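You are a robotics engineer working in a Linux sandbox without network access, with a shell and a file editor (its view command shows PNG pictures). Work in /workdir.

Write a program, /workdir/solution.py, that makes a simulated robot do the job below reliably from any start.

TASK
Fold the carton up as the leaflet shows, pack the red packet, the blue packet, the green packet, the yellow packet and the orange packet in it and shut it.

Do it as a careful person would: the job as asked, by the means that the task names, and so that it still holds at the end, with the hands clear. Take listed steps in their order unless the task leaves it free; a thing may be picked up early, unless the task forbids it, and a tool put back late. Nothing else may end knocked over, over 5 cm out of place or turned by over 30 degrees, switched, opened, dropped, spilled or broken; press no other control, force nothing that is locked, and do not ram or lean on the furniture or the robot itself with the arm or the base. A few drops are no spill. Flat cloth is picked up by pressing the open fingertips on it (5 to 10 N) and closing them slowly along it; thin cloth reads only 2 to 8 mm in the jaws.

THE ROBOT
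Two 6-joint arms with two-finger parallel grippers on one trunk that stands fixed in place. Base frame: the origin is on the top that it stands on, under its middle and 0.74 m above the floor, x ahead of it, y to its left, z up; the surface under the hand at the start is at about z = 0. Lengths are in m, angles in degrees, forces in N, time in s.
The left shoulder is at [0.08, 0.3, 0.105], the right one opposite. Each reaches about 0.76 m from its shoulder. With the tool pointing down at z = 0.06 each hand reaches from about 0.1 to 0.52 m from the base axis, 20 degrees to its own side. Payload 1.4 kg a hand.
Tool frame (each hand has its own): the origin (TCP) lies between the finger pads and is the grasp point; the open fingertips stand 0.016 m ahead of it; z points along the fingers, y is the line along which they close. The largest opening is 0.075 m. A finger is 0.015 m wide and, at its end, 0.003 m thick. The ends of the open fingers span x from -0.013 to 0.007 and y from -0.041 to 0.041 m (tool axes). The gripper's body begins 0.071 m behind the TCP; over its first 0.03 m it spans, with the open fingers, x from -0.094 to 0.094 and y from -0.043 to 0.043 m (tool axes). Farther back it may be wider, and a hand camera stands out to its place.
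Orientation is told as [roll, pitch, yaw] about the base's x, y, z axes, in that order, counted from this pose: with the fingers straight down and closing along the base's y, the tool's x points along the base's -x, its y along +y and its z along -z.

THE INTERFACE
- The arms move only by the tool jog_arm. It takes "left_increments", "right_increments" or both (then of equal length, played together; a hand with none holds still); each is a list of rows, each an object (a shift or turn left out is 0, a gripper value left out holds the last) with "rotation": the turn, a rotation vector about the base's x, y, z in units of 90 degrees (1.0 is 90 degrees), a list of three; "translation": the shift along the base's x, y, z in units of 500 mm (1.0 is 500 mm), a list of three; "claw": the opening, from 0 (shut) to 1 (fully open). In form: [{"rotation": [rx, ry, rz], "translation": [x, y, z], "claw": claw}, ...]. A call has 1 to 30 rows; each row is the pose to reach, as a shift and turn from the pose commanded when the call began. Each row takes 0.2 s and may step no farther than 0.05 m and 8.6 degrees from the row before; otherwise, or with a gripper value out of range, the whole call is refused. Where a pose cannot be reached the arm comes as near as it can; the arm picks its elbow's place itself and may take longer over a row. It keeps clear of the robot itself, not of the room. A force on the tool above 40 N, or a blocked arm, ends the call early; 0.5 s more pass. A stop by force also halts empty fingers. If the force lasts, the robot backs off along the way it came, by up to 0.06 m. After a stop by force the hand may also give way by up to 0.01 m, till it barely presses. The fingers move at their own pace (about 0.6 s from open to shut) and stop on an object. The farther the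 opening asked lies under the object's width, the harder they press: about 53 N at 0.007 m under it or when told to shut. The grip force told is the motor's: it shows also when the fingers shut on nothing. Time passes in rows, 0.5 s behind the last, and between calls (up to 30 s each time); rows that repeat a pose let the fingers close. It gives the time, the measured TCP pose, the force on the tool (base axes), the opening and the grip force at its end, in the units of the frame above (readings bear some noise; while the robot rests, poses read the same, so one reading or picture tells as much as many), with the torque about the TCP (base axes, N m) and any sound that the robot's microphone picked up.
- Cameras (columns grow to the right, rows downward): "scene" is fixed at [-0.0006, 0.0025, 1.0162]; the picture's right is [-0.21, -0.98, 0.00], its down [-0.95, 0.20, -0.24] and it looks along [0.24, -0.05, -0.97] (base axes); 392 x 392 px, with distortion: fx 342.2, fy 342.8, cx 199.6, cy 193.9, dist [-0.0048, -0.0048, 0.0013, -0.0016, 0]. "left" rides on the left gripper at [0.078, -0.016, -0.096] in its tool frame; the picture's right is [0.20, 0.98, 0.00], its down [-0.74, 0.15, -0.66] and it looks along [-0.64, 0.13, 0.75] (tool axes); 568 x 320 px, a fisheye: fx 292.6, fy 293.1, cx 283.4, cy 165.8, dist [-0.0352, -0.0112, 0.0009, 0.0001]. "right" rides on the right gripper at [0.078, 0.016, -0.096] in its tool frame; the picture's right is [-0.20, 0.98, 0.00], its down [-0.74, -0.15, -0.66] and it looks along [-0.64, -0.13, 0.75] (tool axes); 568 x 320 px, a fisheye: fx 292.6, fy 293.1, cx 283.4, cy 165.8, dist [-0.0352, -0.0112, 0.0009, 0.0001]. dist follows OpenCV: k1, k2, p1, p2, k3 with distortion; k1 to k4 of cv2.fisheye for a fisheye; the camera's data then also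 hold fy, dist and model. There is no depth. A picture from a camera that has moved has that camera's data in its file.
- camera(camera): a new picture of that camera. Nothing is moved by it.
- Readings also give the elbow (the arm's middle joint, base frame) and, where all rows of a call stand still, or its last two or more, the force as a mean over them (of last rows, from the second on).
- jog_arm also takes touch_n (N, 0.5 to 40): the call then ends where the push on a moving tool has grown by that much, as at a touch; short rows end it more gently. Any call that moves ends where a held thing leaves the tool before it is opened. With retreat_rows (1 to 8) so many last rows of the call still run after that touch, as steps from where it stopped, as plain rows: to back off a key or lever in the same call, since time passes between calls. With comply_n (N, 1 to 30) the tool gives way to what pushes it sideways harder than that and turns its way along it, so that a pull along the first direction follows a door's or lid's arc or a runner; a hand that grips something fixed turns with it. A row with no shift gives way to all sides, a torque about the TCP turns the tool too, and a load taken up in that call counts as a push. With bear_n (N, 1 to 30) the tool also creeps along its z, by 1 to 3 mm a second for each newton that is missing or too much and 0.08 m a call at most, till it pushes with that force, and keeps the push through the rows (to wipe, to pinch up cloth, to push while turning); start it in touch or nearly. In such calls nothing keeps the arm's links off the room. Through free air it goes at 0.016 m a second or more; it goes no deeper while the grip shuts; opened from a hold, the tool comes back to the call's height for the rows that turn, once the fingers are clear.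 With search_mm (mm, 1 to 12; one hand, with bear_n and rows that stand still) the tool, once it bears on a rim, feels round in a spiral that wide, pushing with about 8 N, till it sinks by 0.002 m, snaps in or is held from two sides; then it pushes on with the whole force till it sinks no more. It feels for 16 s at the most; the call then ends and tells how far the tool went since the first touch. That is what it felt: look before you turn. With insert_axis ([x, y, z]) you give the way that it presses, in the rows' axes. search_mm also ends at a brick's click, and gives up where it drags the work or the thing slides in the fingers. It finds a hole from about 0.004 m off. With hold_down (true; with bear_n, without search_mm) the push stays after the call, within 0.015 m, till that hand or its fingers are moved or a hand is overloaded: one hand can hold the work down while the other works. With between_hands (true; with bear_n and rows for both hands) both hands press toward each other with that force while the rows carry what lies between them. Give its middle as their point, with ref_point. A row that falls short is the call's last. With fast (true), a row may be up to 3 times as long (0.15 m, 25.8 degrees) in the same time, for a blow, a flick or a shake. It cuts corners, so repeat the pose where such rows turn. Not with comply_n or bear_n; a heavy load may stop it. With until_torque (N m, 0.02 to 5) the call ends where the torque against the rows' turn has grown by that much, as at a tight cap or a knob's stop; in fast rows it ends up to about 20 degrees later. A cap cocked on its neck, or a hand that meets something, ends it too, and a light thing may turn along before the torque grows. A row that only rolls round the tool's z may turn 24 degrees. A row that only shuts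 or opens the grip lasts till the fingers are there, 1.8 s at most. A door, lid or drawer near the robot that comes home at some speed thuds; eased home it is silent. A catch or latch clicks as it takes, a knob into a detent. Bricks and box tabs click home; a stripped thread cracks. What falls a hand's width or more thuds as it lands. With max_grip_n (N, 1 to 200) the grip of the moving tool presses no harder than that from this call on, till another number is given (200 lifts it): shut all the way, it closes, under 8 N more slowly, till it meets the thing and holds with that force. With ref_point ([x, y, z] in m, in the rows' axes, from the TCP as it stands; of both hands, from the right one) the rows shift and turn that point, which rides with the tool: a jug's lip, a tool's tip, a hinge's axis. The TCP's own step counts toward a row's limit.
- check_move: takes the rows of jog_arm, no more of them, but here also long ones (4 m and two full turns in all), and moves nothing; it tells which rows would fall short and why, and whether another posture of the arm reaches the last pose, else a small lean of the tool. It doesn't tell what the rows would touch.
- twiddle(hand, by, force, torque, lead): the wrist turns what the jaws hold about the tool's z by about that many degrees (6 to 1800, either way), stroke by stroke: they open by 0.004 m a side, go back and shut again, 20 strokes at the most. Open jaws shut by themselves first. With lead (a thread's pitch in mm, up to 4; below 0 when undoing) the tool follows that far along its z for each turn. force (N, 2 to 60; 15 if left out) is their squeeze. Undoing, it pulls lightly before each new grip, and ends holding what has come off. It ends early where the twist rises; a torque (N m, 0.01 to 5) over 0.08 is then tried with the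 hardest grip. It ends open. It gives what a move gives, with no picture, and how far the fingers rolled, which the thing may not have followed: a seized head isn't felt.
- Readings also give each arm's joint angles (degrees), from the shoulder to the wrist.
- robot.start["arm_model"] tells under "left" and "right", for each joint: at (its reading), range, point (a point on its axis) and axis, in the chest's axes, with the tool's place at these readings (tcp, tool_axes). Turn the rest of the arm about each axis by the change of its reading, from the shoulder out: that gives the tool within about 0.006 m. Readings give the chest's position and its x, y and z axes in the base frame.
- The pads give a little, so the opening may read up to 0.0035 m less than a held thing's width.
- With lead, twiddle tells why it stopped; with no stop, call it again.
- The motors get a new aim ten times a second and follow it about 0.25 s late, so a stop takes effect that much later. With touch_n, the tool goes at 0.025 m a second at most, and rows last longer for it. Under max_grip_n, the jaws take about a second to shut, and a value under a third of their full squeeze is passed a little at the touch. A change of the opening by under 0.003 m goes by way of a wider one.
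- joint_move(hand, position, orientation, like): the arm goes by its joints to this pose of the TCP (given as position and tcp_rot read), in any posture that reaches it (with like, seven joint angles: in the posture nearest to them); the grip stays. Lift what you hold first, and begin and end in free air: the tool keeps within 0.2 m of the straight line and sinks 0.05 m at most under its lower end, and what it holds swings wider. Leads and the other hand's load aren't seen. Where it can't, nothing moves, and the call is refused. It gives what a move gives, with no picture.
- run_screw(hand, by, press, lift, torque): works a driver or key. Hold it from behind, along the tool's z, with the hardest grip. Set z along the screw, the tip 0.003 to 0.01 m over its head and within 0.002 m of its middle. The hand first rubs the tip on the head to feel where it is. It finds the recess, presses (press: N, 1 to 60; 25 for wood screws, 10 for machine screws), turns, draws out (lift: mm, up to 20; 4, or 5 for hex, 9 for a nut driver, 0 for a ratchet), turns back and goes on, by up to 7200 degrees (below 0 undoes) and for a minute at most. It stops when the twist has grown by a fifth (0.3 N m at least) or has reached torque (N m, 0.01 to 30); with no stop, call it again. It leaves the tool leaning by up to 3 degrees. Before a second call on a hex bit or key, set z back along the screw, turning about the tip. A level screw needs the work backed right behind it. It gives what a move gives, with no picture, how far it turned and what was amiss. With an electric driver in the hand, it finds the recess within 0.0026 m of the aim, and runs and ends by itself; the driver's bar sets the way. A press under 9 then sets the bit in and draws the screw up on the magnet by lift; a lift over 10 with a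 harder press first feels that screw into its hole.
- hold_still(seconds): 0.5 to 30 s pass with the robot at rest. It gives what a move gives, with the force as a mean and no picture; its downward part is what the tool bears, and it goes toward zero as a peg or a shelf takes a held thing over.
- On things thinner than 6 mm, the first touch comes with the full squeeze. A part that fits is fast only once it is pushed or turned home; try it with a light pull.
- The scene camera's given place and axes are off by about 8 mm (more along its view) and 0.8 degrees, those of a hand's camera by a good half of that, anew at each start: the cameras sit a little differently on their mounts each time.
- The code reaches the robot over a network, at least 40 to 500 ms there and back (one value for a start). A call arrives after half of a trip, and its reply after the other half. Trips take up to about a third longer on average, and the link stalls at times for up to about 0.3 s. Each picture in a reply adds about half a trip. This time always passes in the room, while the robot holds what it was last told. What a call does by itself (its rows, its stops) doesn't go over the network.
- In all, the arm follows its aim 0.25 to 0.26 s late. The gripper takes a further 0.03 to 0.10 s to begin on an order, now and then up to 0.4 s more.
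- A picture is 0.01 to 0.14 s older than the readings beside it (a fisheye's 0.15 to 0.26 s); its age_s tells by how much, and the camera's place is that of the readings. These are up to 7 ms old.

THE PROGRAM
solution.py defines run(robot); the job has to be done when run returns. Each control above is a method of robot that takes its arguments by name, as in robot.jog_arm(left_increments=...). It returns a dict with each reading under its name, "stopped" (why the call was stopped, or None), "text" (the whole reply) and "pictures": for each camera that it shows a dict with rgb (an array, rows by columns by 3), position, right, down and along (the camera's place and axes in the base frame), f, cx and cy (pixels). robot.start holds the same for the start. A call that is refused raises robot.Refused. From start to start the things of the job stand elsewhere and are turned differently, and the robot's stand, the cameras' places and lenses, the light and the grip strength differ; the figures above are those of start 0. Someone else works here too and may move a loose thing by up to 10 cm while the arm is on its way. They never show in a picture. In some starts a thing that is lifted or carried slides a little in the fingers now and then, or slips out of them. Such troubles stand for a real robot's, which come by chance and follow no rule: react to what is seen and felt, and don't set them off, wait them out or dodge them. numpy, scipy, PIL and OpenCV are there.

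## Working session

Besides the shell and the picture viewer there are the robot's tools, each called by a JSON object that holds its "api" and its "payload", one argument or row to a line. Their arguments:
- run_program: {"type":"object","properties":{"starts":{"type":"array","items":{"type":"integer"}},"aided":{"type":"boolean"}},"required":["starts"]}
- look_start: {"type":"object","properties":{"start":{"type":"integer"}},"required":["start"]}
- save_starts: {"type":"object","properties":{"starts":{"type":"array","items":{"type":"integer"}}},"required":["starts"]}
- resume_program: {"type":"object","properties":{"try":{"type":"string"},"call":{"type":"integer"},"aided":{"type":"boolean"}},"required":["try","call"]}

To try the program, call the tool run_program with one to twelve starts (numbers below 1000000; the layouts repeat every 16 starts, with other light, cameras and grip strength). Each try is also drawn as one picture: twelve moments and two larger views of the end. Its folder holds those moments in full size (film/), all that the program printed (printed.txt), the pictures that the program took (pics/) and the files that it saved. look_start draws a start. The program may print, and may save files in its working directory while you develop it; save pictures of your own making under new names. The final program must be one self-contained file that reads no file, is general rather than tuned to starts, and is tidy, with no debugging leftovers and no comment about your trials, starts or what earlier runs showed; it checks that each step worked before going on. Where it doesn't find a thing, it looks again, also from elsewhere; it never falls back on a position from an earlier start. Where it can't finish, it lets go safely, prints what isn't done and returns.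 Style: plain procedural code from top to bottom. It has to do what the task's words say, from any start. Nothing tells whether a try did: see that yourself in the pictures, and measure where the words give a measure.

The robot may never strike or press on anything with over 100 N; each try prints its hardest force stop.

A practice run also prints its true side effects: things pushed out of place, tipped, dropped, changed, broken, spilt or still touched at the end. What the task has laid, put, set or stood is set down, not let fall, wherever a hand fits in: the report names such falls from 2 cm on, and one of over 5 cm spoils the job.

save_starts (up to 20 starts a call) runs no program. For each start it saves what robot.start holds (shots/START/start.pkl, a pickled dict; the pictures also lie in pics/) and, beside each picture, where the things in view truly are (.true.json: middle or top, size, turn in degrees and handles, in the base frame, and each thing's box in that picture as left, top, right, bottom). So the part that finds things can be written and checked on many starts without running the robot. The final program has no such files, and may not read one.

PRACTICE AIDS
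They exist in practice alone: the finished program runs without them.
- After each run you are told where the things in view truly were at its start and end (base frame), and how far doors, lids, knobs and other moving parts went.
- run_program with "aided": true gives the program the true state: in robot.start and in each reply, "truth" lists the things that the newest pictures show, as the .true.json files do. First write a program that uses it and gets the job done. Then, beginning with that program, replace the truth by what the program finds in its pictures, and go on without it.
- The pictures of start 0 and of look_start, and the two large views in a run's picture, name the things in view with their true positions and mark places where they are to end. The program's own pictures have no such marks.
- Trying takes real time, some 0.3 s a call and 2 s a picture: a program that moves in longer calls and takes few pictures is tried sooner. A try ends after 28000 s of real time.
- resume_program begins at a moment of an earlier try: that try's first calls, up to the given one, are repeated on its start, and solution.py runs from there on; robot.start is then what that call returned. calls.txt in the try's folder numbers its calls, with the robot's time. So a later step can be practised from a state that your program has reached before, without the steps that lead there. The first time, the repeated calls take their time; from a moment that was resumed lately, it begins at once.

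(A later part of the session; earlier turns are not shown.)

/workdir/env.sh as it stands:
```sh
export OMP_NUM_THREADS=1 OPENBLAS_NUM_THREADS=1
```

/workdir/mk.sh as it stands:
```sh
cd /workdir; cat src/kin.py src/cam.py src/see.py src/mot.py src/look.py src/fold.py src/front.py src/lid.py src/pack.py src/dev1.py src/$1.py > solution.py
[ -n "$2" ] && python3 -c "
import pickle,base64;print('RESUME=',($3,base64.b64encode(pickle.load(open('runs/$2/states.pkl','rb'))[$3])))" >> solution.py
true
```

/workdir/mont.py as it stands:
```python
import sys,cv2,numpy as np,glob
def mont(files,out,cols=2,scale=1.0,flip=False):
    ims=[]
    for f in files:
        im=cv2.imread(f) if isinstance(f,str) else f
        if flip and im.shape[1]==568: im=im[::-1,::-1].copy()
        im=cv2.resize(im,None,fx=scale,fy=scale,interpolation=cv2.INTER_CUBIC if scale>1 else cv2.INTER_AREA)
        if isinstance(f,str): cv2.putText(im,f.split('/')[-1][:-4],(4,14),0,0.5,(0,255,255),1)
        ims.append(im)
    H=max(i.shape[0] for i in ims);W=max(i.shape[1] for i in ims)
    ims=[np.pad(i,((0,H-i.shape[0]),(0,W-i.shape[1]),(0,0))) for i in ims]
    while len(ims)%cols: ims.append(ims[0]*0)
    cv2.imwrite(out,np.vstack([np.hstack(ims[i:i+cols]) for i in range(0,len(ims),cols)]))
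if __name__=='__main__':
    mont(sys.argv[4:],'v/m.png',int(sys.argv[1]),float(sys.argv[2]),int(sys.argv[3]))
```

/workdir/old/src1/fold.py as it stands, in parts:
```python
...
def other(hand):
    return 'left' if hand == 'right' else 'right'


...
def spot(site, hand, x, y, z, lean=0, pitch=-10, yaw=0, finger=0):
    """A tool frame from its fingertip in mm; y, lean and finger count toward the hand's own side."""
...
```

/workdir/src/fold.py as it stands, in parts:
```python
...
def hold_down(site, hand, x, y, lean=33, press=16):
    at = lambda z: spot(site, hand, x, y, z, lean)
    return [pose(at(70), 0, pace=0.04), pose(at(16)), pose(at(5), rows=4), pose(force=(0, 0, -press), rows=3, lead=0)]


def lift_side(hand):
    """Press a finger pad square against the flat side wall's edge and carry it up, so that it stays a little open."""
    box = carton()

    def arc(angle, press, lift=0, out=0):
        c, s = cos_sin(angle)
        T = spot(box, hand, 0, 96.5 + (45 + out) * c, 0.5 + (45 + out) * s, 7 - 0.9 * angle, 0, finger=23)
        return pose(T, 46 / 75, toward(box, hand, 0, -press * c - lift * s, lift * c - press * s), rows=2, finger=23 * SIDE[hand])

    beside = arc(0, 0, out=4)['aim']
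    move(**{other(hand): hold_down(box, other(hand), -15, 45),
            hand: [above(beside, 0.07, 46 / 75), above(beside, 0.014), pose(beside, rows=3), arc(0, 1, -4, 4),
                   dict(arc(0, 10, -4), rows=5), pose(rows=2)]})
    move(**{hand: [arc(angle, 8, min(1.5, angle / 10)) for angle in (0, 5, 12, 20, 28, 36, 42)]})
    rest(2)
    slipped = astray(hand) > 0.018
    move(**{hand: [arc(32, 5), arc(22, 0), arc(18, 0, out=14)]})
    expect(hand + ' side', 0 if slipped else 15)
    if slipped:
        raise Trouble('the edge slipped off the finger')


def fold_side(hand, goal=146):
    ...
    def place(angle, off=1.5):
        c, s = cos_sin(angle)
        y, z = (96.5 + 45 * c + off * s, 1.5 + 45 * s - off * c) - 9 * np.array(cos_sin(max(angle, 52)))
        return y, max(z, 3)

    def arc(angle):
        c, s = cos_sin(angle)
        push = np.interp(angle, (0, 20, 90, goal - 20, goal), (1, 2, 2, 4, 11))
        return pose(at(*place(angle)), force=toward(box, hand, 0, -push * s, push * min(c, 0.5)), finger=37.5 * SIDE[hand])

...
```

```bash
cd /workdir && . ./env.sh && python3 - <<'E'
s=open('src/fold.py').read()
s=s.replace("T = spot(box, hand, 0, 96.5 + (45 + out) * c, 0.5 + (45 + out) * s, 7 - 0.9 * angle, 0, finger=23)","T = spot(box, hand, 25, 96.5 + (45 + out) * c, 0.5 + (45 + out) * s, 7 - 0.82 * angle, 0, finger=23)")
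s=s.replace("(0, 5, 12, 20, 28, 36, 42)","(0, 5, 12, 20, 28, 35, 40)").replace("max(z, 3)","max(z, 5.5)")
s=s.replace("hold_down(box, other(hand), -15, 45)","hold_down(box, other(hand), 5, 68)").replace("arc(0, 1, -4, 4)","arc(0, 1, -3, 4)").replace("arc(0, 10, -4)","arc(0, 10, -3)")
open('src/fold.py','w').write(s)
E
for y in .035 -.035; do MUTE='tip:base' python3 local.py "raise_side('left');raise_side('right')" "dict(lay=9,box=(.18,$y,2),mu=.6,noise=.15,seed=1)" | grep -v "^      " | head -40; done
```

```text
2 lift_side box=180,35,1,2,0 | l 24,118,4 e0,0,0 f-8,20,3 w47 | r 4,-69,5 e0,-1,0 f0,1,17 w0
3 lift_side LS=41 | l 24,110,20 e0,1,1 f-6,21,4 w47
4 rest
5 lift_side LS=17 | l 23,129,15 e-1,0,-1 f6,-10,2 w46
6 fold_side | l -1,106,28 e0,0,0 f-1,7,8 w75
7 fold_side LB=-12 LF=-12 LS=144 | l 0,40,46 e1,2,0 f1,14,19 w75
8 rest box=180,34,1,2,0 LB=-16 LF=-15 LS=145
9 fold_side LB=-1 LF=0 LS=86 | l -1,58,89 e0,0,1 f-1,-6,-6 w75 | r 4,-68,65 e0,-1,0 f2,-2,-8 w0
   ! 11 jog_arm PEAK 34 N
12 lift_side box=180,35,1,2,0 LF=-1 LS=64 | l 3,68,5 e-2,0,0 f-1,1,16 w0 | r 26,-118,4 e1,1,0 f-7,-21,3 w47
13 lift_side RS=36 | r 26,-112,17 e1,-1,-2 f-7,-23,2 w47
14 rest
15 lift_side RS=14 | r 25,-130,16 e1,1,1 f7,12,2 w46
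16 fold_side | r -1,-107,28 e0,0,-1 f-7,-8,-1 w75
17 fold_side RB=-12 RF=-11 RS=144 | r 0,-40,46 e0,-1,0 f2,-11,18 w75
18 rest box=180,36,1,2,0 RB=-15 RF=-14
19 fold_side LF=0 LS=86 RB=0 RF=0 RS=86 | l 4,65,66 e-1,-1,1 f0,-5,-7 w0 | r -1,-61,88 e0,-1,0 f-3,3,-7 w75
64 s in 11 s
   ! 2 jog_arm PEAK 70 N
2 lift_side box=179,-37,2,2,0 B=-1 LW=1 L=1 P=1 | l 25,118,4 e0,-1,0 f-6,21,3 w47 | r 8,-74,5 e3,-7,0 f1,-7,23 w0
   ! 3 jog_arm PEAK 95 N
3 lift_side box=178,-38,2,3,0 LW=2 | l 42,52,10 e15,-60,-10 f-1,7,6 w46
4 rest box=178,-39,2,3,0 RW=1
   ! 5 jog_arm PEAK 94 N
5 lift_side RB=-1 RW=0 | l 28,133,15 e-1,0,-1 f6,-12,1 w46
PRINT raising the left side wall: the edge slipped off the finger
   ! 6 jog_arm PEAK 99 N
6 let_go box=178,-40,2,3,0 RB=0 RW=1 | l 28,133,85 e0,0,0 f-1,-2,-6 w61
   ! 7 jog_arm PEAK 86 N
7 let_go box=177,-41,2,3,0 RW=0 RS=-1 | r 12,-78,85 e0,0,0 f-1,4,-7 w15
   ! 9 jog_arm PEAK 81 N
   ! 10 jog_arm PEAK 43 N
10 lift_side box=176,-43,2,3,0 LW=3 LS=1 RS=0 | l 26,118,4 e0,-2,0 f-5,21,3 w47 | r 7,-74,5 e2,-7,0 f1,-6,22 w0
   ! 11 jog_arm PEAK 87 N
11 lift_side box=176,-44,2,3,0 LW=2 LS=0 RW=1 | l 40,51,10 e14,-61,-10 f-3,11,3 w46
12 rest box=175,-45,2,4,0 RW=0
   ! 13 jog_arm PEAK 61 N
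13 lift_side box=175,-45,2,3,0 B=0 | l 26,133,15 e-1,0,-1 f5,-12,1 w46
PRINT raising the left side wall: the edge slipped off the finger
   ! 14 jog_arm PEAK 57 N
14 let_go box=176,-45,2,3,0 | l 25,133,85 e0,0,0 f-1,-2,-6 w61
   ! 15 jog_arm PEAK 50 N
15 let_go box=175,-46,2,4,1 B=-1 F=-1 RB=1 RF=1 RW=1 | r 10,-76,85 e0,-1,0 f-1,4,-7 w15
   ! 17 jog_arm PEAK 79 N
   ! 18 jog_arm PEAK 65 N
18 lift_side box=173,-48,2,4,0 F=0 RB=0 RF=0 RW=0 | l 27,119,4 e0,-1,0 f-4,20,3 w47 | r 10,-78,5 e4,-11,0 f0,-11,27 w0
   ! 19 jog_arm PEAK 99 N
19 lift_side LW=3 RB=-1 | l 40,49,9 e14,-62,-10 f-3,11,3 w46
20 rest box=172,-48,2,4,0 LW=2 RB=0
   ! 21 jog_arm PEAK 97 N
21 lift_side box=172,-49,2,4,0 | l 27,132,15 e-1,0,-1 f5,-13,1 w46
PRINT raising the left side wall: the edge slipped off the finger
   ! 22 jog_arm PEAK 96 N
22 let_go RF=1 | l 27,132,85 e0,0,0 f-1,-2,-6 w61
   ! 23 jog_arm PEAK 84 N
23 let_go box=171,-49,2,4,0 F=-1 RF=0 | r 17,-82,85 e0,-1,0 f-1,4,-7 w15
   ! 25 jog_arm PEAK 66 N
   ! 26 jog_arm PEAK 68 N
```

```bash
cd /workdir && . ./env.sh && sed -i 's/hold_down(box, other(hand), 5, 68)/hold_down(box, other(hand), -5, 46)/; s/T = spot(box, hand, 25, 96.5/T = spot(box, hand, 35, 96.5/' src/fold.py
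for y in .035 -.035; do MUTE='tip:base' python3 local.py "raise_side('left');raise_side('right');fold_ears()" "dict(lay=9,box=(.172,$y,2),mu=.6,noise=.15,seed=1)" | grep  "!\|PRINT\|ear\|TRO" | cut -c1-90| head -24; done
```

```text
   ! 11 jog_arm NEAR 18 l_plate22 l_base11
   ! 12 jog_arm NEAR 18 l_plate22 l_base11
   ! 13 jog_arm NEAR 18 l_plate22 l_base11
   ! 15 jog_arm NEAR 18 l_plate22 l_base11
   ! 16 jog_arm NEAR 18 l_plate22 l_base11
   ! 17 jog_arm NEAR 18 l_plate22 l_base11
   ! 19 jog_arm NEAR 18 l_plate22 l_base11
21 fold_ear | l 99,99,24 e0,0,0 f1,3,7 w38 | r -1,-46,5 e0,-1,0 f0,1,15 w0
23 fold_ear LB=151 LS=85 | l 30,81,27 e1,-2,2 f-11,4,-2 w5
25 fold_ear LB=90 LS=87 | l 57,64,72 e0,0,0 f1,-1,-6 w19 | r -1,-46,65 e0,-1,0 f2,-2,-8 w0
27 fold_ear | l -100,99,24 e-1,0,0 f2,3,7 w37 | r 0,-46,5 e0,-1,0 f0,1,15 w0
   ! 28 jog_arm NEAR 16 l_cam25 l_sh13
29 fold_ear LF=152 LS=82 | l -31,83,24 e-1,-1,0 f0,-9,2 w5
   ! 31 jog_arm NEAR 18 l_cam25 l_sh13
31 fold_ear LF=92 LS=87 | l -58,64,72 e0,0,0 f-4,-3,-6 w19 | r 0,-46,65 e0,-1,0 f2,-2,-8 w
33 fold_ear | l -1,46,5 e0,1,0 f-1,1,16 w0 | r 101,-98,24 e1,1,0 f2,-1,7 w37
35 fold_ear RB=152 RS=82 | r 31,-83,24 e0,1,0 f-11,-7,-3 w5
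37 fold_ear RB=92 RS=86 | l 0,44,65 e1,0,0 f5,1,-7 w0 | r 57,-65,72 e-1,0,0 f-1,-1,-7 w19
   ! 39 jog_arm NEAR 18 r_root9 pole
39 fold_ear | l -1,46,5 e0,1,0 f-1,1,16 w0 | r -100,-99,24 e0,1,0 f2,0,8 w38
   ! 40 jog_arm NEAR 21 r_root9 pole
41 fold_ear RF=152 RS=82 | r -30,-83,26 e-1,1,1 f2,11,2 w5
43 fold_ear RF=92 RS=87 | l 0,44,65 e1,0,0 f5,1,-7 w0 | r -58,-67,72 e0,-1,0 f-3,1,-7 w19
   ! 2 jog_arm PEAK 52 N
   ! 3 jog_arm PEAK 51 N
   ! 5 jog_arm PEAK 50 N
PRINT raising the left side wall: the edge slipped off the finger
   ! 6 jog_arm PEAK 51 N
   ! 7 jog_arm PEAK 38 N
   ! 9 jog_arm PEAK 95 N
   ! 10 jog_arm PEAK 53 N
   ! 11 jog_arm PEAK 58 N
   ! 11 jog_arm NEAR 25 l_j518 r_j518
   ! 13 jog_arm PEAK 51 N
   ! 13 jog_arm NEAR 24 l_j518 r_j518
PRINT raising the left side wall: the edge slipped off the finger
   ! 14 jog_arm PEAK 56 N
   ! 15 jog_arm PEAK 54 N
   ! 17 jog_arm PEAK 46 N
   ! 17 jog_arm NEAR 23 r_plate22 r_base11
   ! 18 jog_arm PEAK 36 N
   ! 18 jog_arm NEAR 23 r_plate22 r_base11
   ! 19 jog_arm PEAK 61 N
   ! 19 jog_arm NEAR 15 l_j518 r_j518
   ! 21 jog_arm PEAK 49 N
   ! 21 jog_arm NEAR 14 l_j518 r_j518
PRINT raising the left side wall: the edge slipped off the finger
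```

```bash
cd /workdir && . ./env.sh && sed -i 's/hold_down(box, other(hand), -5, 46)/hold_down(box, other(hand), 0, 48)/' src/fold.py
for y in -.035; do MUTE='tip:base' python3 local.py "raise_side('left');raise_side('right');fold_ears()" "dict(lay=7,box=(.172,$y,2),mu=.6,noise=.15,seed=1)" | grep  "!\|PRINT\|TRO" | cut -c1-90| head -24; done; sh mk.sh e21; cat src/e21.py
```

```text
   ! 2 jog_arm NEAR 18 r_cam25 r_up14
   ! 16 jog_arm NEAR 18 r_cam25 r_sh13
   ! 27 jog_arm NEAR 12 l_root4 pole
   ! 28 jog_arm NEAR 16 l_root4 pole
   ! 40 jog_arm NEAR 15 r_cam25 r_sh13
   ! 43 jog_arm NEAR 15 r_cam25 r_sh13
def main():
    find_carton();place_blank();calibrate();raise_side('left');raise_side('right');fold_ears();rest(.5)
```

{"api": "run_program", "payload": {
  "starts": [7,9,3],
  "aided": true
}}

```text
start 7: the program ran to its end; ended at 237 s after 85 calls; force stops 0; side effects: none; picture: runs/052_start7/film.png
truly, at the start (base frame, m): carton middle [0.213, -0.088, 0.002], turned -56.0 degrees; red packet middle [0.311, 0.195, 0.019], turned -168.0 degrees; carton inside top [0.214, -0.087, 0.003], turned -56.0 degrees; blue packet middle [0.358, 0.261, 0.018], turned -168.0 degrees; green packet middle [0.288, 0.303, 0.019], turned -168.0 degrees; yellow packet middle [0.37, -0.449, 0.018], turned -115.0 degrees; orange packet middle [0.281, -0.452, 0.018], turned -115.0 degrees; left order board middle [0.329, 0.255, 0.005], turned 102.0 degrees; right order board middle [0.326, -0.451, 0.005], turned 155.0 degrees; carton left lid wing middle [0.299, 0.1, 0.002], turned to 0.0 degrees (shut 90.0, open 0.0); carton lid flap middle [0.423, 0.053, 0.002], turned to 0.0 degrees (shut 90.0, open 0.0); carton right front ear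 middle [0.203, -0.238, 0.002], turned to -0.0 degrees (shut 90.0, open 0.0); orange t-shirt middle [0.411, 0.579, 0.035], its own corners (two of the hem, then the upper outer ends) [[0.383, 0.545, 0.006], [0.394, 0.603, 0.005], [0.379, 0.665, 0.005], [0.448, 0.531, 0.005]], the middle of its top edge [0.427, 0.635, 0.026], 20% lying open; blue washing tub middle [0.4, 0.58, 0.035], turned -90.0 degrees; carton lid middle [0.357, 0.008, 0.002], turned to -0.0 degrees (shut 90.0, open 0.0); carton left back ear middle [0.22, 0.06, 0.002], turned to 0.0 degrees (shut 90.0, open 0.0)
truly, at the end (base frame, m): carton middle [0.189, -0.05, 0.002], turned -91.0 degrees; red packet middle [0.311, 0.195, 0.019], turned -168.0 degrees; carton inside top [0.191, -0.05, 0.003], turned -91.0 degrees; blue packet middle [0.358, 0.261, 0.018], turned -168.0 degrees; green packet middle [0.288, 0.303, 0.019], turned -168.0 degrees; yellow packet middle [0.37, -0.449, 0.018], turned -115.0 degrees; orange packet middle [0.281, -0.452, 0.018], turned -115.0 degrees; carton right back ear middle [0.275, -0.171, 0.002], turned to 0.3 degrees (shut 90.0, open 0.0); carton left side middle [0.192, 0.069, 0.002], turned to 1.3 degrees (shut 90.0, open 0.0); carton right side middle [0.186, -0.169, 0.002], turned to 0.3 degrees (shut 90.0, open 0.0); carton left back ear middle [0.281, 0.066, 0.002], turned to 0.2 degrees (shut 90.0, open 0.0); carton right lid wing middle [0.363, -0.163, 0.002], turned to 0.4 degrees (shut 90.0, open 0.0); carton left front ear middle [0.101, 0.071, 0.002], turned to 0.1 degrees (shut 90.0, open 0.0); carton back wall middle [0.279, -0.052, 0.002], turned to 0.0 degrees (shut 90.0, open 0.0); carton left lid wing middle [0.368, 0.054, 0.002], turned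 to 0.5 degrees (shut 90.0, open 0.0); carton right front ear middle [0.095, -0.167, 0.002], turned to 0.1 degrees (shut 90.0, open 0.0)
truly, parts that move: carton left lid wing turns from 90 (shut) to 0 (open) degrees: 0 at the start, 0 to 0.5 on the way, 0.5 at the end; carton lid flap turns from 90 (shut) to 0 (open) degrees: 0 at the start, 0 to 0 on the way, 0 at the end; carton right front ear turns from 90 (shut) to 0 (open) degrees: -0 at the start, -0 to 0.1 on the way, 0.1 at the end; carton lid turns from 90 (shut) to 0 (open) degrees: -0 at the start, -0 to 0.1 on the way, 0.1 at the end; carton left back ear turns from 90 (shut) to 0 (open) degrees: 0 at the start, 0 to 0.3 on the way, 0.2 at the end; carton right side turns from 90 (shut) to 0 (open) degrees: 0 at the start, 0 to 0.3 on the way, 0.3 at the end; carton left side turns from 90 (shut) to 0 (open) degrees: 0 at the start, 0 to 1.3 on the way, 1.3 at the end; carton right back ear turns from 90 (shut) to 0 (open) degrees: 0 at the start, 0 to 0.3 on the way, 0.3 at the end

start 9: the program ran to its end; ended at 424 s after 170 calls; force stops 0; side effects: none; picture: runs/052_start9/film.png
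truly, at the start (base frame, m): carton middle [0.186, 0.096, 0.002], turned -120.0 degrees; red packet middle [0.124, 0.522, 0.019], turned 98.0 degrees; blue packet middle [0.187, 0.471, 0.018], turned 98.0 degrees; green packet middle [0.232, 0.538, 0.019], turned 98.0 degrees; yellow packet middle [0.326, -0.287, 0.018], turned 130.0 degrees; orange packet middle [0.361, -0.204, 0.018], turned 130.0 degrees; right order board middle [0.344, -0.246, 0.005], turned 40.0 degrees; carton left back ear middle [0.322, 0.156, 0.002], turned to 0.0 degrees (shut 90.0, open 0.0); carton leaflet middle [0.616, 0.262, 0.133], turned -82.0 degrees; carton left side middle [0.245, 0.2, 0.002], turned to 0.0 degrees (shut 90.0, open 0.0); carton left lid wing middle [0.393, 0.104, 0.002], turned to 0.0 degrees (shut 90.0, open 0.0); carton left front ear middle [0.165, 0.245, 0.002], turned to -0.0 degrees (shut 90.0, open 0.0); carton right lid wing middle [0.286, -0.085, 0.002], turned to 0.0 degrees (shut 90.0, open 0.0); carton lid flap middle [0.406, -0.028, 0.002], turned to 0.0 degrees (shut 90.0, open 0.0); carton back wall middle [0.264, 0.052, 0.002], turned to -0.0 degrees (shut 90.0, open 0.0); carton lid middle [0.337, 0.011, 0.002], turned to -0.0 degrees (shut 90.0, open 0.0)
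truly, at the end (base frame, m): carton middle [0.19, 0.076, 0.002], turned -86.0 degrees; red packet middle [0.124, 0.522, 0.019], turned 98.0 degrees; carton inside top [0.192, 0.076, 0.003], turned -86.0 degrees; blue packet middle [0.187, 0.471, 0.018], turned 98.0 degrees; green packet middle [0.232, 0.538, 0.019], turned 98.0 degrees; yellow packet middle [0.33, -0.291, 0.018], turned 128.0 degrees; orange packet middle [0.369, -0.211, 0.018], turned 128.0 degrees; carton left back ear middle [0.249, 0.154, 0.027], turned to 86.1 degrees (shut 90.0, open 0.0); carton left side middle [0.182, 0.175, 0.024], turned to 83.6 degrees (shut 90.0, open 0.0); right order board middle [0.35, -0.251, 0.005], turned 38.0 degrees; carton back wall middle [0.279, 0.083, 0.002], turned to -0.0 degrees (shut 90.0, open 0.0); carton left front ear middle [0.097, 0.153, 0.026], turned to 32.5 degrees (shut 90.0, open 0.0); carton right side middle [0.198, -0.024, 0.024], turned to 81.0 degrees (shut 90.0, open 0.0); carton front wall middle [0.101, 0.069, 0.002], turned to 0.5 degrees (shut 90.0, open 0.0); carton right back ear middle [0.286, -0.017, 0.024], turned to -1.0 degrees (shut 90.0, open 0.0); carton wall top middle [0.075, 0.067, 0.002], turned to -0.1 degrees (shut 90.0, open 0.0)
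truly, parts that move: carton left back ear turns from 90 (shut) to 0 (open) degrees: 0 at the start, -24.9 to 150.1 on the way, 86.1 at the end; carton left side turns from 90 (shut) to 0 (open) degrees: 0 at the start, 0 to 145.1 on the way, 83.6 at the end; carton left lid wing turns from 90 (shut) to 0 (open) degrees: 0 at the start, 0 to 1.4 on the way, 1.4 at the end; carton left front ear turns from 90 (shut) to 0 (open) degrees: -0 at the start, -25 to 60.7 on the way, 32.5 at the end; carton right lid wing turns from 90 (shut) to 0 (open) degrees: 0 at the start, 0 to 0.3 on the way, 0.3 at the end; carton lid flap turns from 90 (shut) to 0 (open) degrees: 0 at the start, 0 to 0 on the way, 0 at the end; carton back wall turns from 90 (shut) to 0 (open) degrees: -0 at the start, -0.5 to 0.1 on the way, -0 at the end; carton lid turns from 90 (shut) to 0 (open) degrees: -0 at the start, -0 to 0.1 on the way, 0 at the end

start 3: the program ran to its end; ended at 325 s after 113 calls; force stops 0; side effects: none; picture: runs/052_start3/film.png
truly, at the start (base frame, m): carton middle [0.185, 0.024, 0.002], turned -78.0 degrees; red packet middle [0.404, 0.298, 0.019], turned -106.0 degrees; blue packet middle [0.368, 0.371, 0.018], turned -106.0 degrees; green packet middle [0.298, 0.329, 0.019], turned -106.0 degrees; yellow packet middle [0.288, -0.279, 0.018], turned -33.0 degrees; orange packet middle [0.277, -0.368, 0.018], turned -33.0 degrees; left order board middle [0.36, 0.342, 0.005], turned 164.0 degrees; right order board middle [0.282, -0.324, 0.005], turned -123.0 degrees; carton left lid wing middle [0.334, 0.167, 0.002], turned to 0.0 degrees (shut 90.0, open 0.0); carton left back ear middle [0.247, 0.159, 0.002], turned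 to 0.0 degrees (shut 90.0, open 0.0); carton lid flap middle [0.432, 0.076, 0.002], turned to 0.0 degrees (shut 90.0, open 0.0); carton lid middle [0.354, 0.06, 0.002], turned to -0.0 degrees (shut 90.0, open 0.0); carton right back ear middle [0.296, -0.074, 0.002], turned to 0.0 degrees (shut 90.0, open 0.0); carton right lid wing middle [0.379, -0.046, 0.002], turned to 0.0 degrees (shut 90.0, open 0.0); carton right side middle [0.209, -0.093, 0.002], turned to 0.0 degrees (shut 90.0, open 0.0); carton back wall middle [0.272, 0.042, 0.002], turned to -0.0 degrees (shut 90.0, open 0.0)
truly, at the end (base frame, m): carton middle [0.192, 0.026, 0.002], turned -90.0 degrees; red packet middle [0.404, 0.298, 0.019], turned -106.0 degrees; carton inside top [0.193, 0.026, 0.003], turned -90.0 degrees; blue packet middle [0.368, 0.371, 0.018], turned -106.0 degrees; green packet middle [0.298, 0.329, 0.019], turned -106.0 degrees; yellow packet middle [0.288, -0.279, 0.018], turned -33.0 degrees; orange packet middle [0.277, -0.368, 0.018], turned -33.0 degrees; carton right side middle [0.192, -0.074, 0.024], turned to 79.8 degrees (shut 90.0, open 0.0); carton right back ear middle [0.256, -0.049, 0.028], turned to 87.8 degrees (shut 90.0, open 0.0); carton right front ear middle [0.128, -0.046, 0.029], turned to 89.1 degrees (shut 90.0, open 0.0); carton left back ear middle [0.256, 0.1, 0.026], turned to 87.0 degrees (shut 90.0, open 0.0); carton left side middle [0.191, 0.125, 0.024], turned to 84.1 degrees (shut 90.0, open 0.0); carton left lid wing middle [0.367, 0.136, 0.002], turned to 0.9 degrees (shut 90.0, open 0.0); left order board middle [0.36, 0.342, 0.005], turned 164.0 degrees; carton back wall middle [0.281, 0.027, 0.002], turned to 0.1 degrees (shut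 90.0, open 0.0); carton right lid wing middle [0.368, -0.082, 0.002], turned to 0.2 degrees (shut 90.0, open 0.0)
truly, parts that move: carton left lid wing turns from 90 (shut) to 0 (open) degrees: 0 at the start, 0 to 1 on the way, 0.9 at the end; carton left back ear turns from 90 (shut) to 0 (open) degrees: 0 at the start, -26.3 to 151.2 on the way, 87 at the end; carton lid flap turns from 90 (shut) to 0 (open) degrees: 0 at the start, 0 to 0 on the way, -0 at the end; carton lid turns from 90 (shut) to 0 (open) degrees: -0 at the start, -0 to -0 on the way, 0 at the end; carton right back ear turns from 90 (shut) to 0 (open) degrees: 0 at the start, -25.9 to 152.6 on the way, 87.8 at the end; carton right lid wing turns from 90 (shut) to 0 (open) degrees: 0 at the start, 0 to 0.2 on the way, 0.2 at the end; carton right side turns from 90 (shut) to 0 (open) degrees: 0 at the start, 0 to 145.5 on the way, 79.8 at the end; carton back wall turns from 90 (shut) to 0 (open) degrees: -0 at the start, -0 to 0.1 on the way, 0.1 at the end
```

```bash
cd /workdir; for r in runs/052_*; do echo $r; sed -n '/lift_side/,$p' $r/notes.txt | cut -c1-130; done
```

```text
runs/052_start3
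33 lift_side | l 27,116,4 e0,-5,1 f-3,11,3 w47 | r -14,-50,3 e-5,-4,-2 f0,0,17 w0
34 lift_side box=187,20,2,0,0 LS=2 | l 40,70,11 e16,-44,-9 f-2,4,4 w46
35 rest
36 lift_side | l 24,135,15 e1,1,0 f2,-2,1 w46
PRINT raising the left side wall: the edge slipped off the finger
37 let_go | l 27,134,89 e3,-1,4 f0,0,-2 w61
38 let_go box=187,18,2,0,0 | r -16,-45,89 e-1,2,4 f1,0,-2 w15
40 LOOK l 0.72 177,19,0 err -10,1,0 LS=3(+1) 4s
41 lift_side | l 25,116,4 e-1,-5,0 f-4,13,3 w47 | r -15,-51,1 e-5,-4,-4 f0,0,16 w0
42 lift_side box=188,17,2,-1,0 LS=34 | l 24,109,13 e1,-4,-6 f-2,12,0 w46
43 rest
44 lift_side LS=16 | l 22,133,16 e0,1,0 f2,-4,1 w46
45 fold_side | l -15,110,27 e-2,1,-1 f0,2,2 w75
46 fold_side LB=-12 LF=-12 LS=141 | l -16,48,41 e-4,8,-5 f1,11,15 w75
47 rest LB=-26 LF=-26 LS=146
48 fold_side LB=-11 LF=-11 LS=84 | l -11,61,89 e0,0,1 f-2,-1,-3 w75 | r -7,-44,71 e3,2,6 f1,-1,-3 w0
50 LOOK l 0.61 180,19,-1 err -8,2,0 LS=84(+0) LF=0(+11) LB=0(+11) 4s
52 lift_side LS=82 | l -13,55,1 e-4,5,-4 f1,1,15 w0 | r 29,-113,4 e2,4,1 f-3,-14,3 w47
53 lift_side box=189,17,2,-1,0 RS=1 | r 39,-62,11 e13,46,-8 f-1,-5,4 w46
54 rest
55 lift_side | r 26,-128,16 e0,0,0 f2,4,0 w46
PRINT raising the right side wall: the edge slipped off the finger
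56 let_go box=189,19,2,-1,0 LS=79 | l -13,52,88 e1,-2,3 f1,0,-2 w15
57 let_go | r 28,-129,89 e2,1,4 f0,1,-1 w61
59 LOOK r 0.60 180,21,-1 err -9,2,0 RS=2(+1) LB=0(+11) 0s
60 lift_side | l -12,55,1 e-3,5,-4 f1,1,16 w0 | r 29,-112,4 e2,5,0 f-3,-14,3 w47
61 lift_side box=190,20,2,0,0 LS=78 RS=6 | r 31,-79,12 e7,31,-7 f-2,-6,3 w46
62 rest
63 lift_side LF=-10 | r 24,-130,16 e0,0,1 f2,4,2 w46
PRINT raising the right side wall: the edge slipped off the finger
64 let_go box=190,22,2,0,0 | l -9,51,89 e3,-2,4 f0,0,-2 w15
65 let_go | r 27,-131,88 e2,1,3 f-1,0,-1 w61
67 LOOK r 0.64 182,23,0 err -8,1,0 RS=6(+0) LB=0(+11) 0s
68 lift_side box=190,23,2,0,0 | l -11,53,1 e-3,5,-4 f1,1,16 w0 | r 29,-112,4 e2,6,0 f-2,-13,2 w47
69 lift_side box=191,23,2,0,0 RS=36 | r 28,-105,13 e2,5,-6 f-3,-11,2 w46
70 rest
71 lift_side LB=-10 RS=17 | r 26,-130,16 e0,-1,0 f2,3,1 w46
72 fold_side | r -10,-107,28 e0,-1,0 f-2,-2,-2 w75
73 fold_side box=191,24,2,0,0 RS=60 | r -16,-65,20 e-7,-26,-26 f1,-10,10 w75
74 rest
75 fold_side box=191,26,2,0,0 RS=48 | l -5,44,69 e4,-1,4 f1,1,-2 w0 | r -10,-62,91 e0,-1,3 f0,1,-2 w75
77 LOOK r 0.55 185,27,1 err -6,1,1 RS=49(+1) LB=0(+10) 4s
78 fold_side LW=1 | l -10,54,1 e-3,5,-4 f1,-2,13 w0 | r -4,-115,95 e1,0,1 f1,1,2 w75
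79 fold_side | r -6,-96,47 e-1,-1,-1 f-3,-2,-1 w75
80 fold_side RB=-13 RF=-13 RS=142 | r -7,-39,46 e-1,-2,0 f0,-7,13 w75
81 rest RB=-26 RF=-26 RS=146
82 fold_side RB=-10 RF=-10 RS=84 | l -4,46,69 e3,-3,4 f1,0,-2 w0 | r -6,-59,89 e-1,-1,1 f-1,1,-2 w75
84 LOOK r 0.53 186,27,0 err -5,1,0 RS=85(+1) RF=0(+10) LB=0(+10) RB=0(+10) 0s
85 fold_ear | l 92,102,23 e-2,1,-1 f1,1,3 w38 | r -9,-48,2 e-4,-4,-3 f1,3,11 w0
87 fold_ear LB=151 LS=84 | l 24,85,25 e0,0,0 f-3,2,0 w4
88 rest LS=83
89 fold_ear LB=87 | l 53,66,72 e1,0,1 f0,1,-2 w18 | r -3,-43,67 e2,1,2 f0,0,-2 w0
91 LOOK l 0.65 184,28,1 err -7,2,1 LF=0(+10) LB=86(-1) RB=0(+10) 0s
92 fold_ear | l -110,101,23 e-1,2,-1 f0,-1,2 w38 | r -10,-48,2 e-4,-5,-3 f-1,2,11 w0
94 fold_ear box=192,27,2,0,0 LF=152 | l -35,83,25 e4,-1,1 f2,-3,0 w4
95 rest LF=153
96 fold_ear box=191,27,2,0,0 LF=88 LS=84 | l -65,63,72 e2,-2,1 f-1,-1,-2 w18 | r -6,-43,67 e0,1,2 f0,-1,-3 w0
98 LOOK l 0.64 186,30,1 err -5,3,1 LF=90(+1) RB=0(+10) 0s
99 fold_ear | l -9,53,2 e-3,5,-3 f0,-2,11 w0 | r 94,-94,22 e-3,0,-2 f0,0,1 w38
101 fold_ear RB=152 RS=82 | r 25,-81,25 e-1,-1,0 f-3,-2,-1 w4
102 rest RB=153
103 fold_ear RB=88 | l -4,47,67 e2,-1,2 f0,0,-3 w0 | r 54,-63,72 e1,-2,0 f0,0,-2 w19
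105 LOOK r 0.65 187,28,0 err -4,1,0 RF=0(+10) RB=87(-1) 0s
106 fold_ear | l -7,50,2 e-3,4,-3 f0,0,11 w0 | r -106,-99,24 e-2,-1,0 f0,0,2 w38
108 fold_ear box=192,27,2,0,0 RF=154 RS=80 | r -35,-83,25 e-1,0,1 f0,4,1 w4
109 rest
110 fold_ear box=192,26,2,0,0 RF=89 | l -4,46,67 e0,-1,2 f1,0,-2 w0 | r -63,-63,72 e-1,0,0 f0,1,-2 w19
112 LOOK r 0.69 189,26,0 err -3,0,0 RF=87(-2) 1s
113 rest
runs/052_start7
38 lift_side | l 32,113,5 e-1,-2,2 f-2,12,2 w47 | r -11,-55,3 e-7,-4,-2 f1,2,17 w0
39 lift_side box=187,-32,2,1,0 | l 43,60,12 e14,-49,-7 f0,6,4 w46
40 rest
41 lift_side box=186,-32,2,1,0 | l 31,128,15 e1,-1,0 f3,-3,0 w46
PRINT raising the left side wall: the edge slipped off the finger
42 let_go | l 32,126,89 e1,-1,4 f0,0,-2 w61
43 let_go box=186,-33,2,1,0 | r -12,-52,90 e0,2,5 f1,-1,-1 w15
45 LOOK l 0.74 180,-32,0 err -6,1,-1 LS=1(+1) 0s
46 lift_side box=186,-34,2,1,0 | l 30,113,5 e0,-7,2 f-2,12,3 w47 | r -12,-49,4 e-5,-3,-1 f0,1,16 w0
47 lift_side box=187,-35,2,0,0 LS=1 | l 40,65,11 e13,-48,-8 f-2,6,5 w46
48 rest
49 lift_side | l 27,132,15 e0,0,-1 f1,-3,0 w46
PRINT raising the left side wall: the edge slipped off the finger
50 let_go | l 30,130,87 e2,-2,2 f0,0,-2 w61
51 let_go box=187,-37,2,0,0 | r -8,-46,90 e3,2,5 f0,0,-2 w15
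53 LOOK l 0.75 181,-36,0 err -6,1,0 LS=2(+1) 0s
54 lift_side box=188,-37,2,0,0 | l 30,112,5 e1,-8,1 f-3,13,0 w47 | r -13,-52,2 e-5,-5,-3 f-1,0,18 w0
55 lift_side box=188,-38,2,0,0 | l 41,62,11 e13,-51,-9 f-2,5,4 w46
56 rest
57 lift_side | l 29,132,14 e1,0,-1 f2,-3,-1 w46
PRINT raising the left side wall: the edge slipped off the finger
58 let_go | l 30,133,89 e0,1,4 f-1,0,-2 w61
59 let_go box=187,-39,2,0,0 | r -13,-49,88 e-1,0,3 f1,0,-3 w15
61 LOOK l 0.76 181,-38,-1 err -6,1,-1 LS=2(+1) 0s
62 lift_side box=188,-40,2,0,0 | l 29,113,4 e0,-7,1 f-4,12,4 w47 | r -14,-49,3 e-6,-3,-2 f1,1,15 w0
63 lift_side box=189,-42,2,-1,0 | l 40,66,11 e14,-49,-9 f0,6,3 w46
64 rest
65 lift_side | l 25,134,16 e-1,0,0 f2,-4,0 w46
PRINT raising the left side wall: the edge slipped off the finger
66 let_go | l 28,132,90 e3,-2,5 f-1,0,-1 w61
67 let_go box=189,-44,2,-1,0 | r -15,-46,87 e-1,1,2 f1,0,-2 w15
69 LOOK l 0.76 182,-42,-2 err -7,2,-1 LS=2(+1) 0s
70 lift_side box=189,-45,2,-1,0 | l 29,113,4 e0,-9,1 f-2,13,2 w47 | r -15,-51,2 e-7,-6,-3 f0,0,15 w0
71 lift_side box=189,-46,2,-1,0 | l 41,65,11 e12,-49,-8 f-1,5,4 w46
72 rest
73 lift_side box=189,-45,2,-1,0 | l 29,133,14 e0,1,-1 f3,-4,1 w46
PRINT raising the left side wall: the edge slipped off the finger
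74 let_go | l 29,134,86 e0,1,1 f-1,0,-1 w61
75 let_go box=189,-48,2,-1,0 | r -14,-49,87 e1,-1,2 f1,0,-2 w15
77 LOOK l 0.76 182,-46,-2 err -7,2,-1 LS=2(+1) 0s
78 lift_side | l 31,112,4 e0,-8,1 f-3,13,2 w47 | r -14,-50,2 e-6,-4,-3 f-3,0,17 w0
79 lift_side box=190,-49,2,-2,0 | l 39,66,11 e12,-47,-8 f-2,6,4 w46
80 rest
81 lift_side box=189,-49,2,-2,0 | l 27,133,16 e-1,1,1 f2,-4,0 w46
PRINT raising the left side wall: the edge slipped off the finger
82 let_go | l 29,131,91 e2,-2,6 f-1,0,-1 w61
83 let_go box=189,-50,2,-1,0 | r -14,-44,84 e1,4,-1 f0,-1,-3 w15
85 LOOK l 0.76 182,-49,-2 err -7,1,-1 LS=2(+1) 0s
TROUBLE raising the left side wall did not work
runs/052_start9
38 lift_side | l 36,112,4 e1,-3,0 f-4,12,3 w47 | r -4,-57,2 e-4,-5,-3 f0,-2,16 w0
39 lift_side box=185,30,2,-2,0 LS=4 | l 46,67,10 e14,-41,-9 f-1,5,4 w46
40 rest
41 lift_side | l 32,129,16 e0,1,0 f3,-3,1 w46
PRINT raising the left side wall: the edge slipped off the finger
42 let_go | l 34,127,88 e2,-2,3 f0,1,-1 w61
43 let_go box=185,29,2,-1,0 | r -6,-55,89 e-1,1,4 f0,1,-2 w15
45 LOOK l 0.73 180,26,-1 err -5,-3,0 LS=3(+0) 4s
46 lift_side box=185,25,2,-2,0 | l 32,112,4 e3,-7,1 f-3,11,2 w47 | r -6,-55,2 e-2,-8,-3 f0,0,15 w0
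47 lift_side box=186,24,2,-3,0 LS=34 yel=330,-291,18,128,0 ora=369,-211,18,128,0 | l 29,105,12 e3,-7,-7 f-3,11,2 w46
48 rest
49 lift_side LS=15 | l 26,133,16 e0,0,1 f4,-3,1 w46
50 fold_side | l -9,109,28 e-1,1,0 f0,2,2 w75
51 fold_side LB=-12 LF=-12 LS=141 | l -11,43,44 e-4,4,-2 f0,9,14 w75
52 rest LB=-25 LF=-25 LS=145
53 fold_side LB=-10 LF=-10 LS=83 | l -8,61,88 e-1,1,0 f0,-2,-3 w75 | r -3,-43,71 e1,3,6 f1,0,-1 w0
55 LOOK l 0.62 186,26,-3 err 0,2,0 LS=82(-1) LF=0(+10) LB=0(+10) 3s
57 lift_side box=186,25,2,-2,0 LS=79 | l -4,53,2 e-5,4,-3 f1,1,15 w0 | r 33,-114,5 e-1,4,2 f-4,-14,4 w47
58 lift_side | r 48,-61,12 e14,49,-8 f0,-5,4 w46
59 rest
60 lift_side | r 34,-131,14 e1,-1,-1 f2,4,1 w46
PRINT raising the right side wall: the edge slipped off the finger
61 let_go box=186,28,2,-2,0 LS=75 | l -4,51,86 e0,0,1 f1,0,-2 w15
62 let_go | r 35,-134,87 e1,0,2 f-1,0,-2 w61
64 LOOK r 0.60 184,25,-2 err -2,-3,0 LS=80(+5) RS=1(+1) LB=0(+10) 0s
65 lift_side | l -9,49,2 e-7,4,-3 f0,1,16 w0 | r 34,-115,5 e1,7,2 f-4,-13,3 w47
66 lift_side RS=2 | r 46,-65,11 e13,48,-8 f-2,-5,4 w46
67 rest
68 lift_side | r 33,-133,15 e0,-1,-1 f2,4,1 w46
PRINT raising the right side wall: the edge slipped off the finger
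69 let_go box=185,29,2,-2,0 | l -5,47,87 e3,-1,2 f0,1,-2 w15
70 let_go | r 36,-134,90 e2,1,5 f0,0,-2 w61
72 LOOK r 0.62 183,26,-1 err -2,-3,1 RS=2(+0) LF=0(+10) LB=0(+10) 0s
73 lift_side | l -8,50,1 e-6,5,-4 f-1,0,15 w0 | r 36,-114,4 e1,7,1 f-3,-13,3 w47
74 lift_side box=186,30,2,-2,0 RS=8 | r 38,-91,13 e4,23,-7 f-1,-6,2 w46
75 rest
76 lift_side | r 34,-133,16 e1,0,0 f2,4,0 w46
PRINT raising the right side wall: the edge slipped off the finger
77 let_go box=186,33,2,-2,0 | l -7,45,90 e2,-1,5 f1,-1,-2 w15
78 let_go | r 36,-137,87 e2,-1,2 f-2,0,-2 w61
80 LOOK r 0.63 185,30,-1 err -1,-3,1 RS=6(-1) LF=0(+10) LB=0(+10) 0s
81 lift_side box=187,35,2,-1,0 | l -7,49,2 e-6,6,-3 f-1,0,16 w0 | r 35,-114,4 e2,10,1 f-1,-11,0 w47
82 lift_side RS=38 | r 36,-107,13 e3,8,-6 f-2,-12,1 w46
83 rest box=187,36,2,-1,0
84 lift_side RS=18 | r 32,-136,16 e0,0,1 f2,4,0 w46
85 fold_side | r -4,-113,29 e-2,-1,0 f-3,-3,-1 w75
86 fold_side RS=56 | r -11,-69,20 e-9,-25,-26 f0,-7,5 w75
87 rest
88 fold_side box=188,60,19,0,8 F=-1 RS=35 | l 1,16,69 e3,-2,4 f1,0,-3 w0 | r -8,-98,80 e-4,-10,-9 f-1,0,-3 w75
90 LOOK r 0.57 189,73,5 err 2,-4,1 RS=30(+0) LF=0(+10) LB=0(+10) 16s
91 fold_side box=187,77,2,4,0 F=0 LW=1 RS=30 | l -4,48,3 e-4,4,-2 f2,-5,12 w0 | r 5,-128,93 e1,0,0 f2,1,2 w75
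92 fold_side | r 2,-109,34 e-1,-1,-1 f-2,-3,-1 w75
93 fold_side box=187,78,2,4,0 RB=-7 RF=-7 RS=139 | r 1,-51,40 e-1,-7,-6 f0,-10,12 w75
94 rest RB=-14 RF=-14 RS=141
95 fold_side RB=-1 RF=-1 RS=81 | l 3,42,66 e2,-1,1 f1,1,-2 w0 | r 4,-66,90 e1,-2,1 f0,1,-2 w75
97 LOOK r 0.56 189,73,5 err 2,-5,1 RS=83(+2) LF=0(+9) LB=0(+10) 0s
98 fold_ear | l 98,96,24 e-2,0,0 f1,0,2 w37 | r -2,-53,2 e-4,-4,-3 f0,0,13 w0
100 fold_ear box=187,81,2,4,0 F=1 LB=150 LS=87 | l 31,79,25 e1,3,1 f-3,2,0 w5
101 rest LS=86
102 fold_ear LB=86 LS=83 | l 59,59,71 e1,1,-1 f-1,0,-3 w18 | r 1,-52,65 e0,0,0 f1,-1,-2 w0
104 LOOK l 0.70 186,80,5 err -1,-1,1 LS=78(-5) LF=0(+9) LB=87(+1) 0s
   ! 105 jog_arm left hand out of reach, approached as far as the arm can: row 22 (row 22: the arm would meet the robot's body; sh
   ! 107 joint_move stops so far: 1
   ! 107 joint_move stopped (left hand): the arm was blocked (hand on the robot's body); the commanded pose is now the measured on
   ! 108 jog_arm left hand out of reach, approached as far as the arm can: row 1 (row 1: the arm would meet the robot's body; shor
   ! 108 jog_arm stops so far: 1
   ! 109 joint_move stops so far: 1
   ! 110 joint_move stops so far: 1
   ! 111 jog_arm left hand out of reach, approached as far as the arm can: row 1 (row 1: the arm would meet the robot's body; shor
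   ! 111 jog_arm stops so far: 1
   ! 112 joint_move stops so far: 1
   ! 113 joint_move stops so far: 1
   ! 114 jog_arm left hand out of reach, approached as far as the arm can: row 1 (row 1: the arm would meet the robot's body; shor
   ! 114 jog_arm stops so far: 1
   ! 115 joint_move stops so far: 1
   ! 116 joint_move stops so far: 1
116 fold_ear | l -106,103,59 e0,0,0 f1,1,1 w37 | r -1,-48,5 e0,0,0 f0,-1,2 w0
PRINT folding the left front ear: a move was cut short
   ! 117 jog_arm stops so far: 1
117 let_go | l -105,101,86 e1,-2,1 f-1,1,-2 w52
   ! 118 jog_arm stops so far: 1
118 let_go box=188,80,2,4,0 F=0 | r 0,-42,91 e2,4,6 f0,1,-2 w15
   ! 119 jog_arm stops so far: 1
120 LOOK l 0.74 188,79,6 err 0,-1,2 LS=78(-5) LF=0(+9) 4s
   ! 121 jog_arm left hand out of reach, approached as far as the arm can: row 23 (row 23: the arm would meet the robot's body; sh
   ! 121 jog_arm stops so far: 1
   ! 122 joint_move stops so far: 1
   ! 123 joint_move stops so far: 2
   ! 123 joint_move stopped (left hand): the arm was blocked (hand on the robot's body); the commanded pose is now the measured on
   ! 124 jog_arm left hand out of reach, approached as far as the arm can: row 1 (row 1: the arm would meet the robot's body; shor
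   ! 124 jog_arm stops so far: 3
   ! 124 jog_arm stopped in row 1 (left hand): the arm was blocked (hand on the robot's body); the commanded pose is now the measu
   ! 125 joint_move stops so far: 3
   ! 126 joint_move stops so far: 3
   ! 127 jog_arm left hand out of reach, approached as far as the arm can: row 1 (row 1: the arm would meet the robot's body; shor
   ! 127 jog_arm stops so far: 3
   ! 128 joint_move stops so far: 3
   ! 129 joint_move stops so far: 3
   ! 130 jog_arm left hand out of reach, approached as far as the arm can: row 1 (row 1: the arm would meet the robot's body; shor
   ! 130 jog_arm stops so far: 3
   ! 131 joint_move stops so far: 3
   ! 132 joint_move stops so far: 3
132 fold_ear | l -104,102,58 e0,0,0 f0,0,2 w37 | r 0,-47,5 e0,0,0 f0,0,2 w0
PRINT folding the left front ear: a move was cut short
   ! 133 jog_arm stops so far: 3
133 let_go | l -105,99,84 e-1,-3,-1 f0,2,-3 w52
   ! 134 jog_arm stops so far: 3
134 let_go box=188,78,2,4,0 | r 0,-43,88 e0,2,3 f-1,-1,-2 w15
   ! 135 jog_arm stops so far: 3
136 LOOK l 0.74 189,78,6 err 1,0,2 LS=78(-5) LF=0(+9) 4s
   ! 137 jog_arm left hand out of reach, approached as far as the arm can: row 23 (row 23: the arm would meet the robot's body; sh
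   ! 137 jog_arm stops so far: 3
   ! 138 joint_move stops so far: 3
   ! 139 joint_move stops so far: 3
   ! 140 jog_arm left hand out of reach, approached as far as the arm can: row 2 (row 2: the arm would meet the robot's body; shor
   ! 140 jog_arm stops so far: 3
   ! 141 joint_move stops so far: 3
   ! 142 joint_move stops so far: 3
142 fold_ear box=188,79,2,4,0 LF=-5 LS=80 | l -104,92,34 e-2,-2,10 f0,0,0 w37 | r 1,-48,5 e-2,-2,0 f0,-1,3 w0
   ! 143 jog_arm left hand out of reach, approached as far as the arm can: row 14 (row 14: the arm would meet the robot's body; sh
   ! 143 jog_arm stops so far: 3
   ! 144 joint_move stops so far: 3
   ! 145 jog_arm left hand out of reach, approached as far as the arm can: row 1 (row 1: the arm would meet the robot's body; shor
   ! 145 jog_arm stops so far: 3
   ! 146 joint_move stops so far: 3
   ! 147 jog_arm left hand out of reach, approached as far as the arm can: row 1 (row 1: the arm would meet the robot's body; shor
   ! 147 jog_arm stops so far: 3
   ! 148 joint_move stops so far: 3
   ! 149 jog_arm left hand out of reach, approached as far as the arm can: row 1 (row 1: the arm would meet the robot's body; shor
   ! 149 jog_arm stops so far: 3
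   ! 150 joint_move stops so far: 3
150 fold_ear box=189,78,2,4,0 LF=60 LS=89 | l -84,62,27 e0,0,0 f0,0,1 w4
PRINT folding the left front ear: a move was cut short
   ! 151 jog_arm stops so far: 3
151 let_go LF=32 LS=84 | l -83,59,87 e1,-3,2 f1,-1,-2 w19
   ! 152 jog_arm stops so far: 3
152 let_go box=190,77,2,4,0 | r -2,-44,89 e-2,2,4 f1,-1,-2 w15
   ! 153 jog_arm stops so far: 3
154 LOOK l 0.74 190,79,6 err 0,2,2 LS=79(-5) LF=0(-33) 4s
   ! 155 jog_arm left hand out of reach, approached as far as the arm can: row 23 (row 23: the arm would meet the robot's body; sh
   ! 155 jog_arm stops so far: 3
   ! 156 joint_move stops so far: 3
   ! 157 joint_move stops so far: 4
   ! 157 joint_move stopped (left hand): the arm was blocked (hand on the robot's body); the commanded pose is now the measured on
   ! 158 jog_arm left hand out of reach, approached as far as the arm can: row 1 (row 1: the arm would meet the robot's body; shor
   ! 158 jog_arm stops so far: 4
   ! 159 joint_move stops so far: 4
   ! 160 joint_move stops so far: 4
   ! 161 jog_arm left hand out of reach, approached as far as the arm can: row 1 (row 1: the arm would meet the robot's body; shor
   ! 161 jog_arm stops so far: 4
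   ! 162 joint_move stops so far: 4
   ! 163 joint_move stops so far: 4
   ! 164 jog_arm left hand out of reach, approached as far as the arm can: row 1 (row 1: the arm would meet the robot's body; shor
   ! 164 jog_arm stops so far: 4
   ! 165 joint_move stops so far: 4
   ! 166 joint_move stops so far: 4
166 fold_ear | l -104,104,58 e0,0,0 f0,0,3 w37 | r 1,-45,5 e0,0,0 f0,-1,2 w0
PRINT folding the left front ear: a move was cut short
   ! 167 jog_arm stops so far: 4
167 let_go | l -103,100,86 e1,-4,1 f1,2,-3 w52
   ! 168 jog_arm stops so far: 4
168 let_go box=190,76,2,4,0 | r 0,-44,90 e-1,0,5 f-1,0,-2 w15
   ! 169 jog_arm stops so far: 4
170 LOOK l 0.76 190,76,6 err 0,0,2 LS=79(-5) LF=0(-33) 4s
TROUBLE folding the left front ear did not work
```

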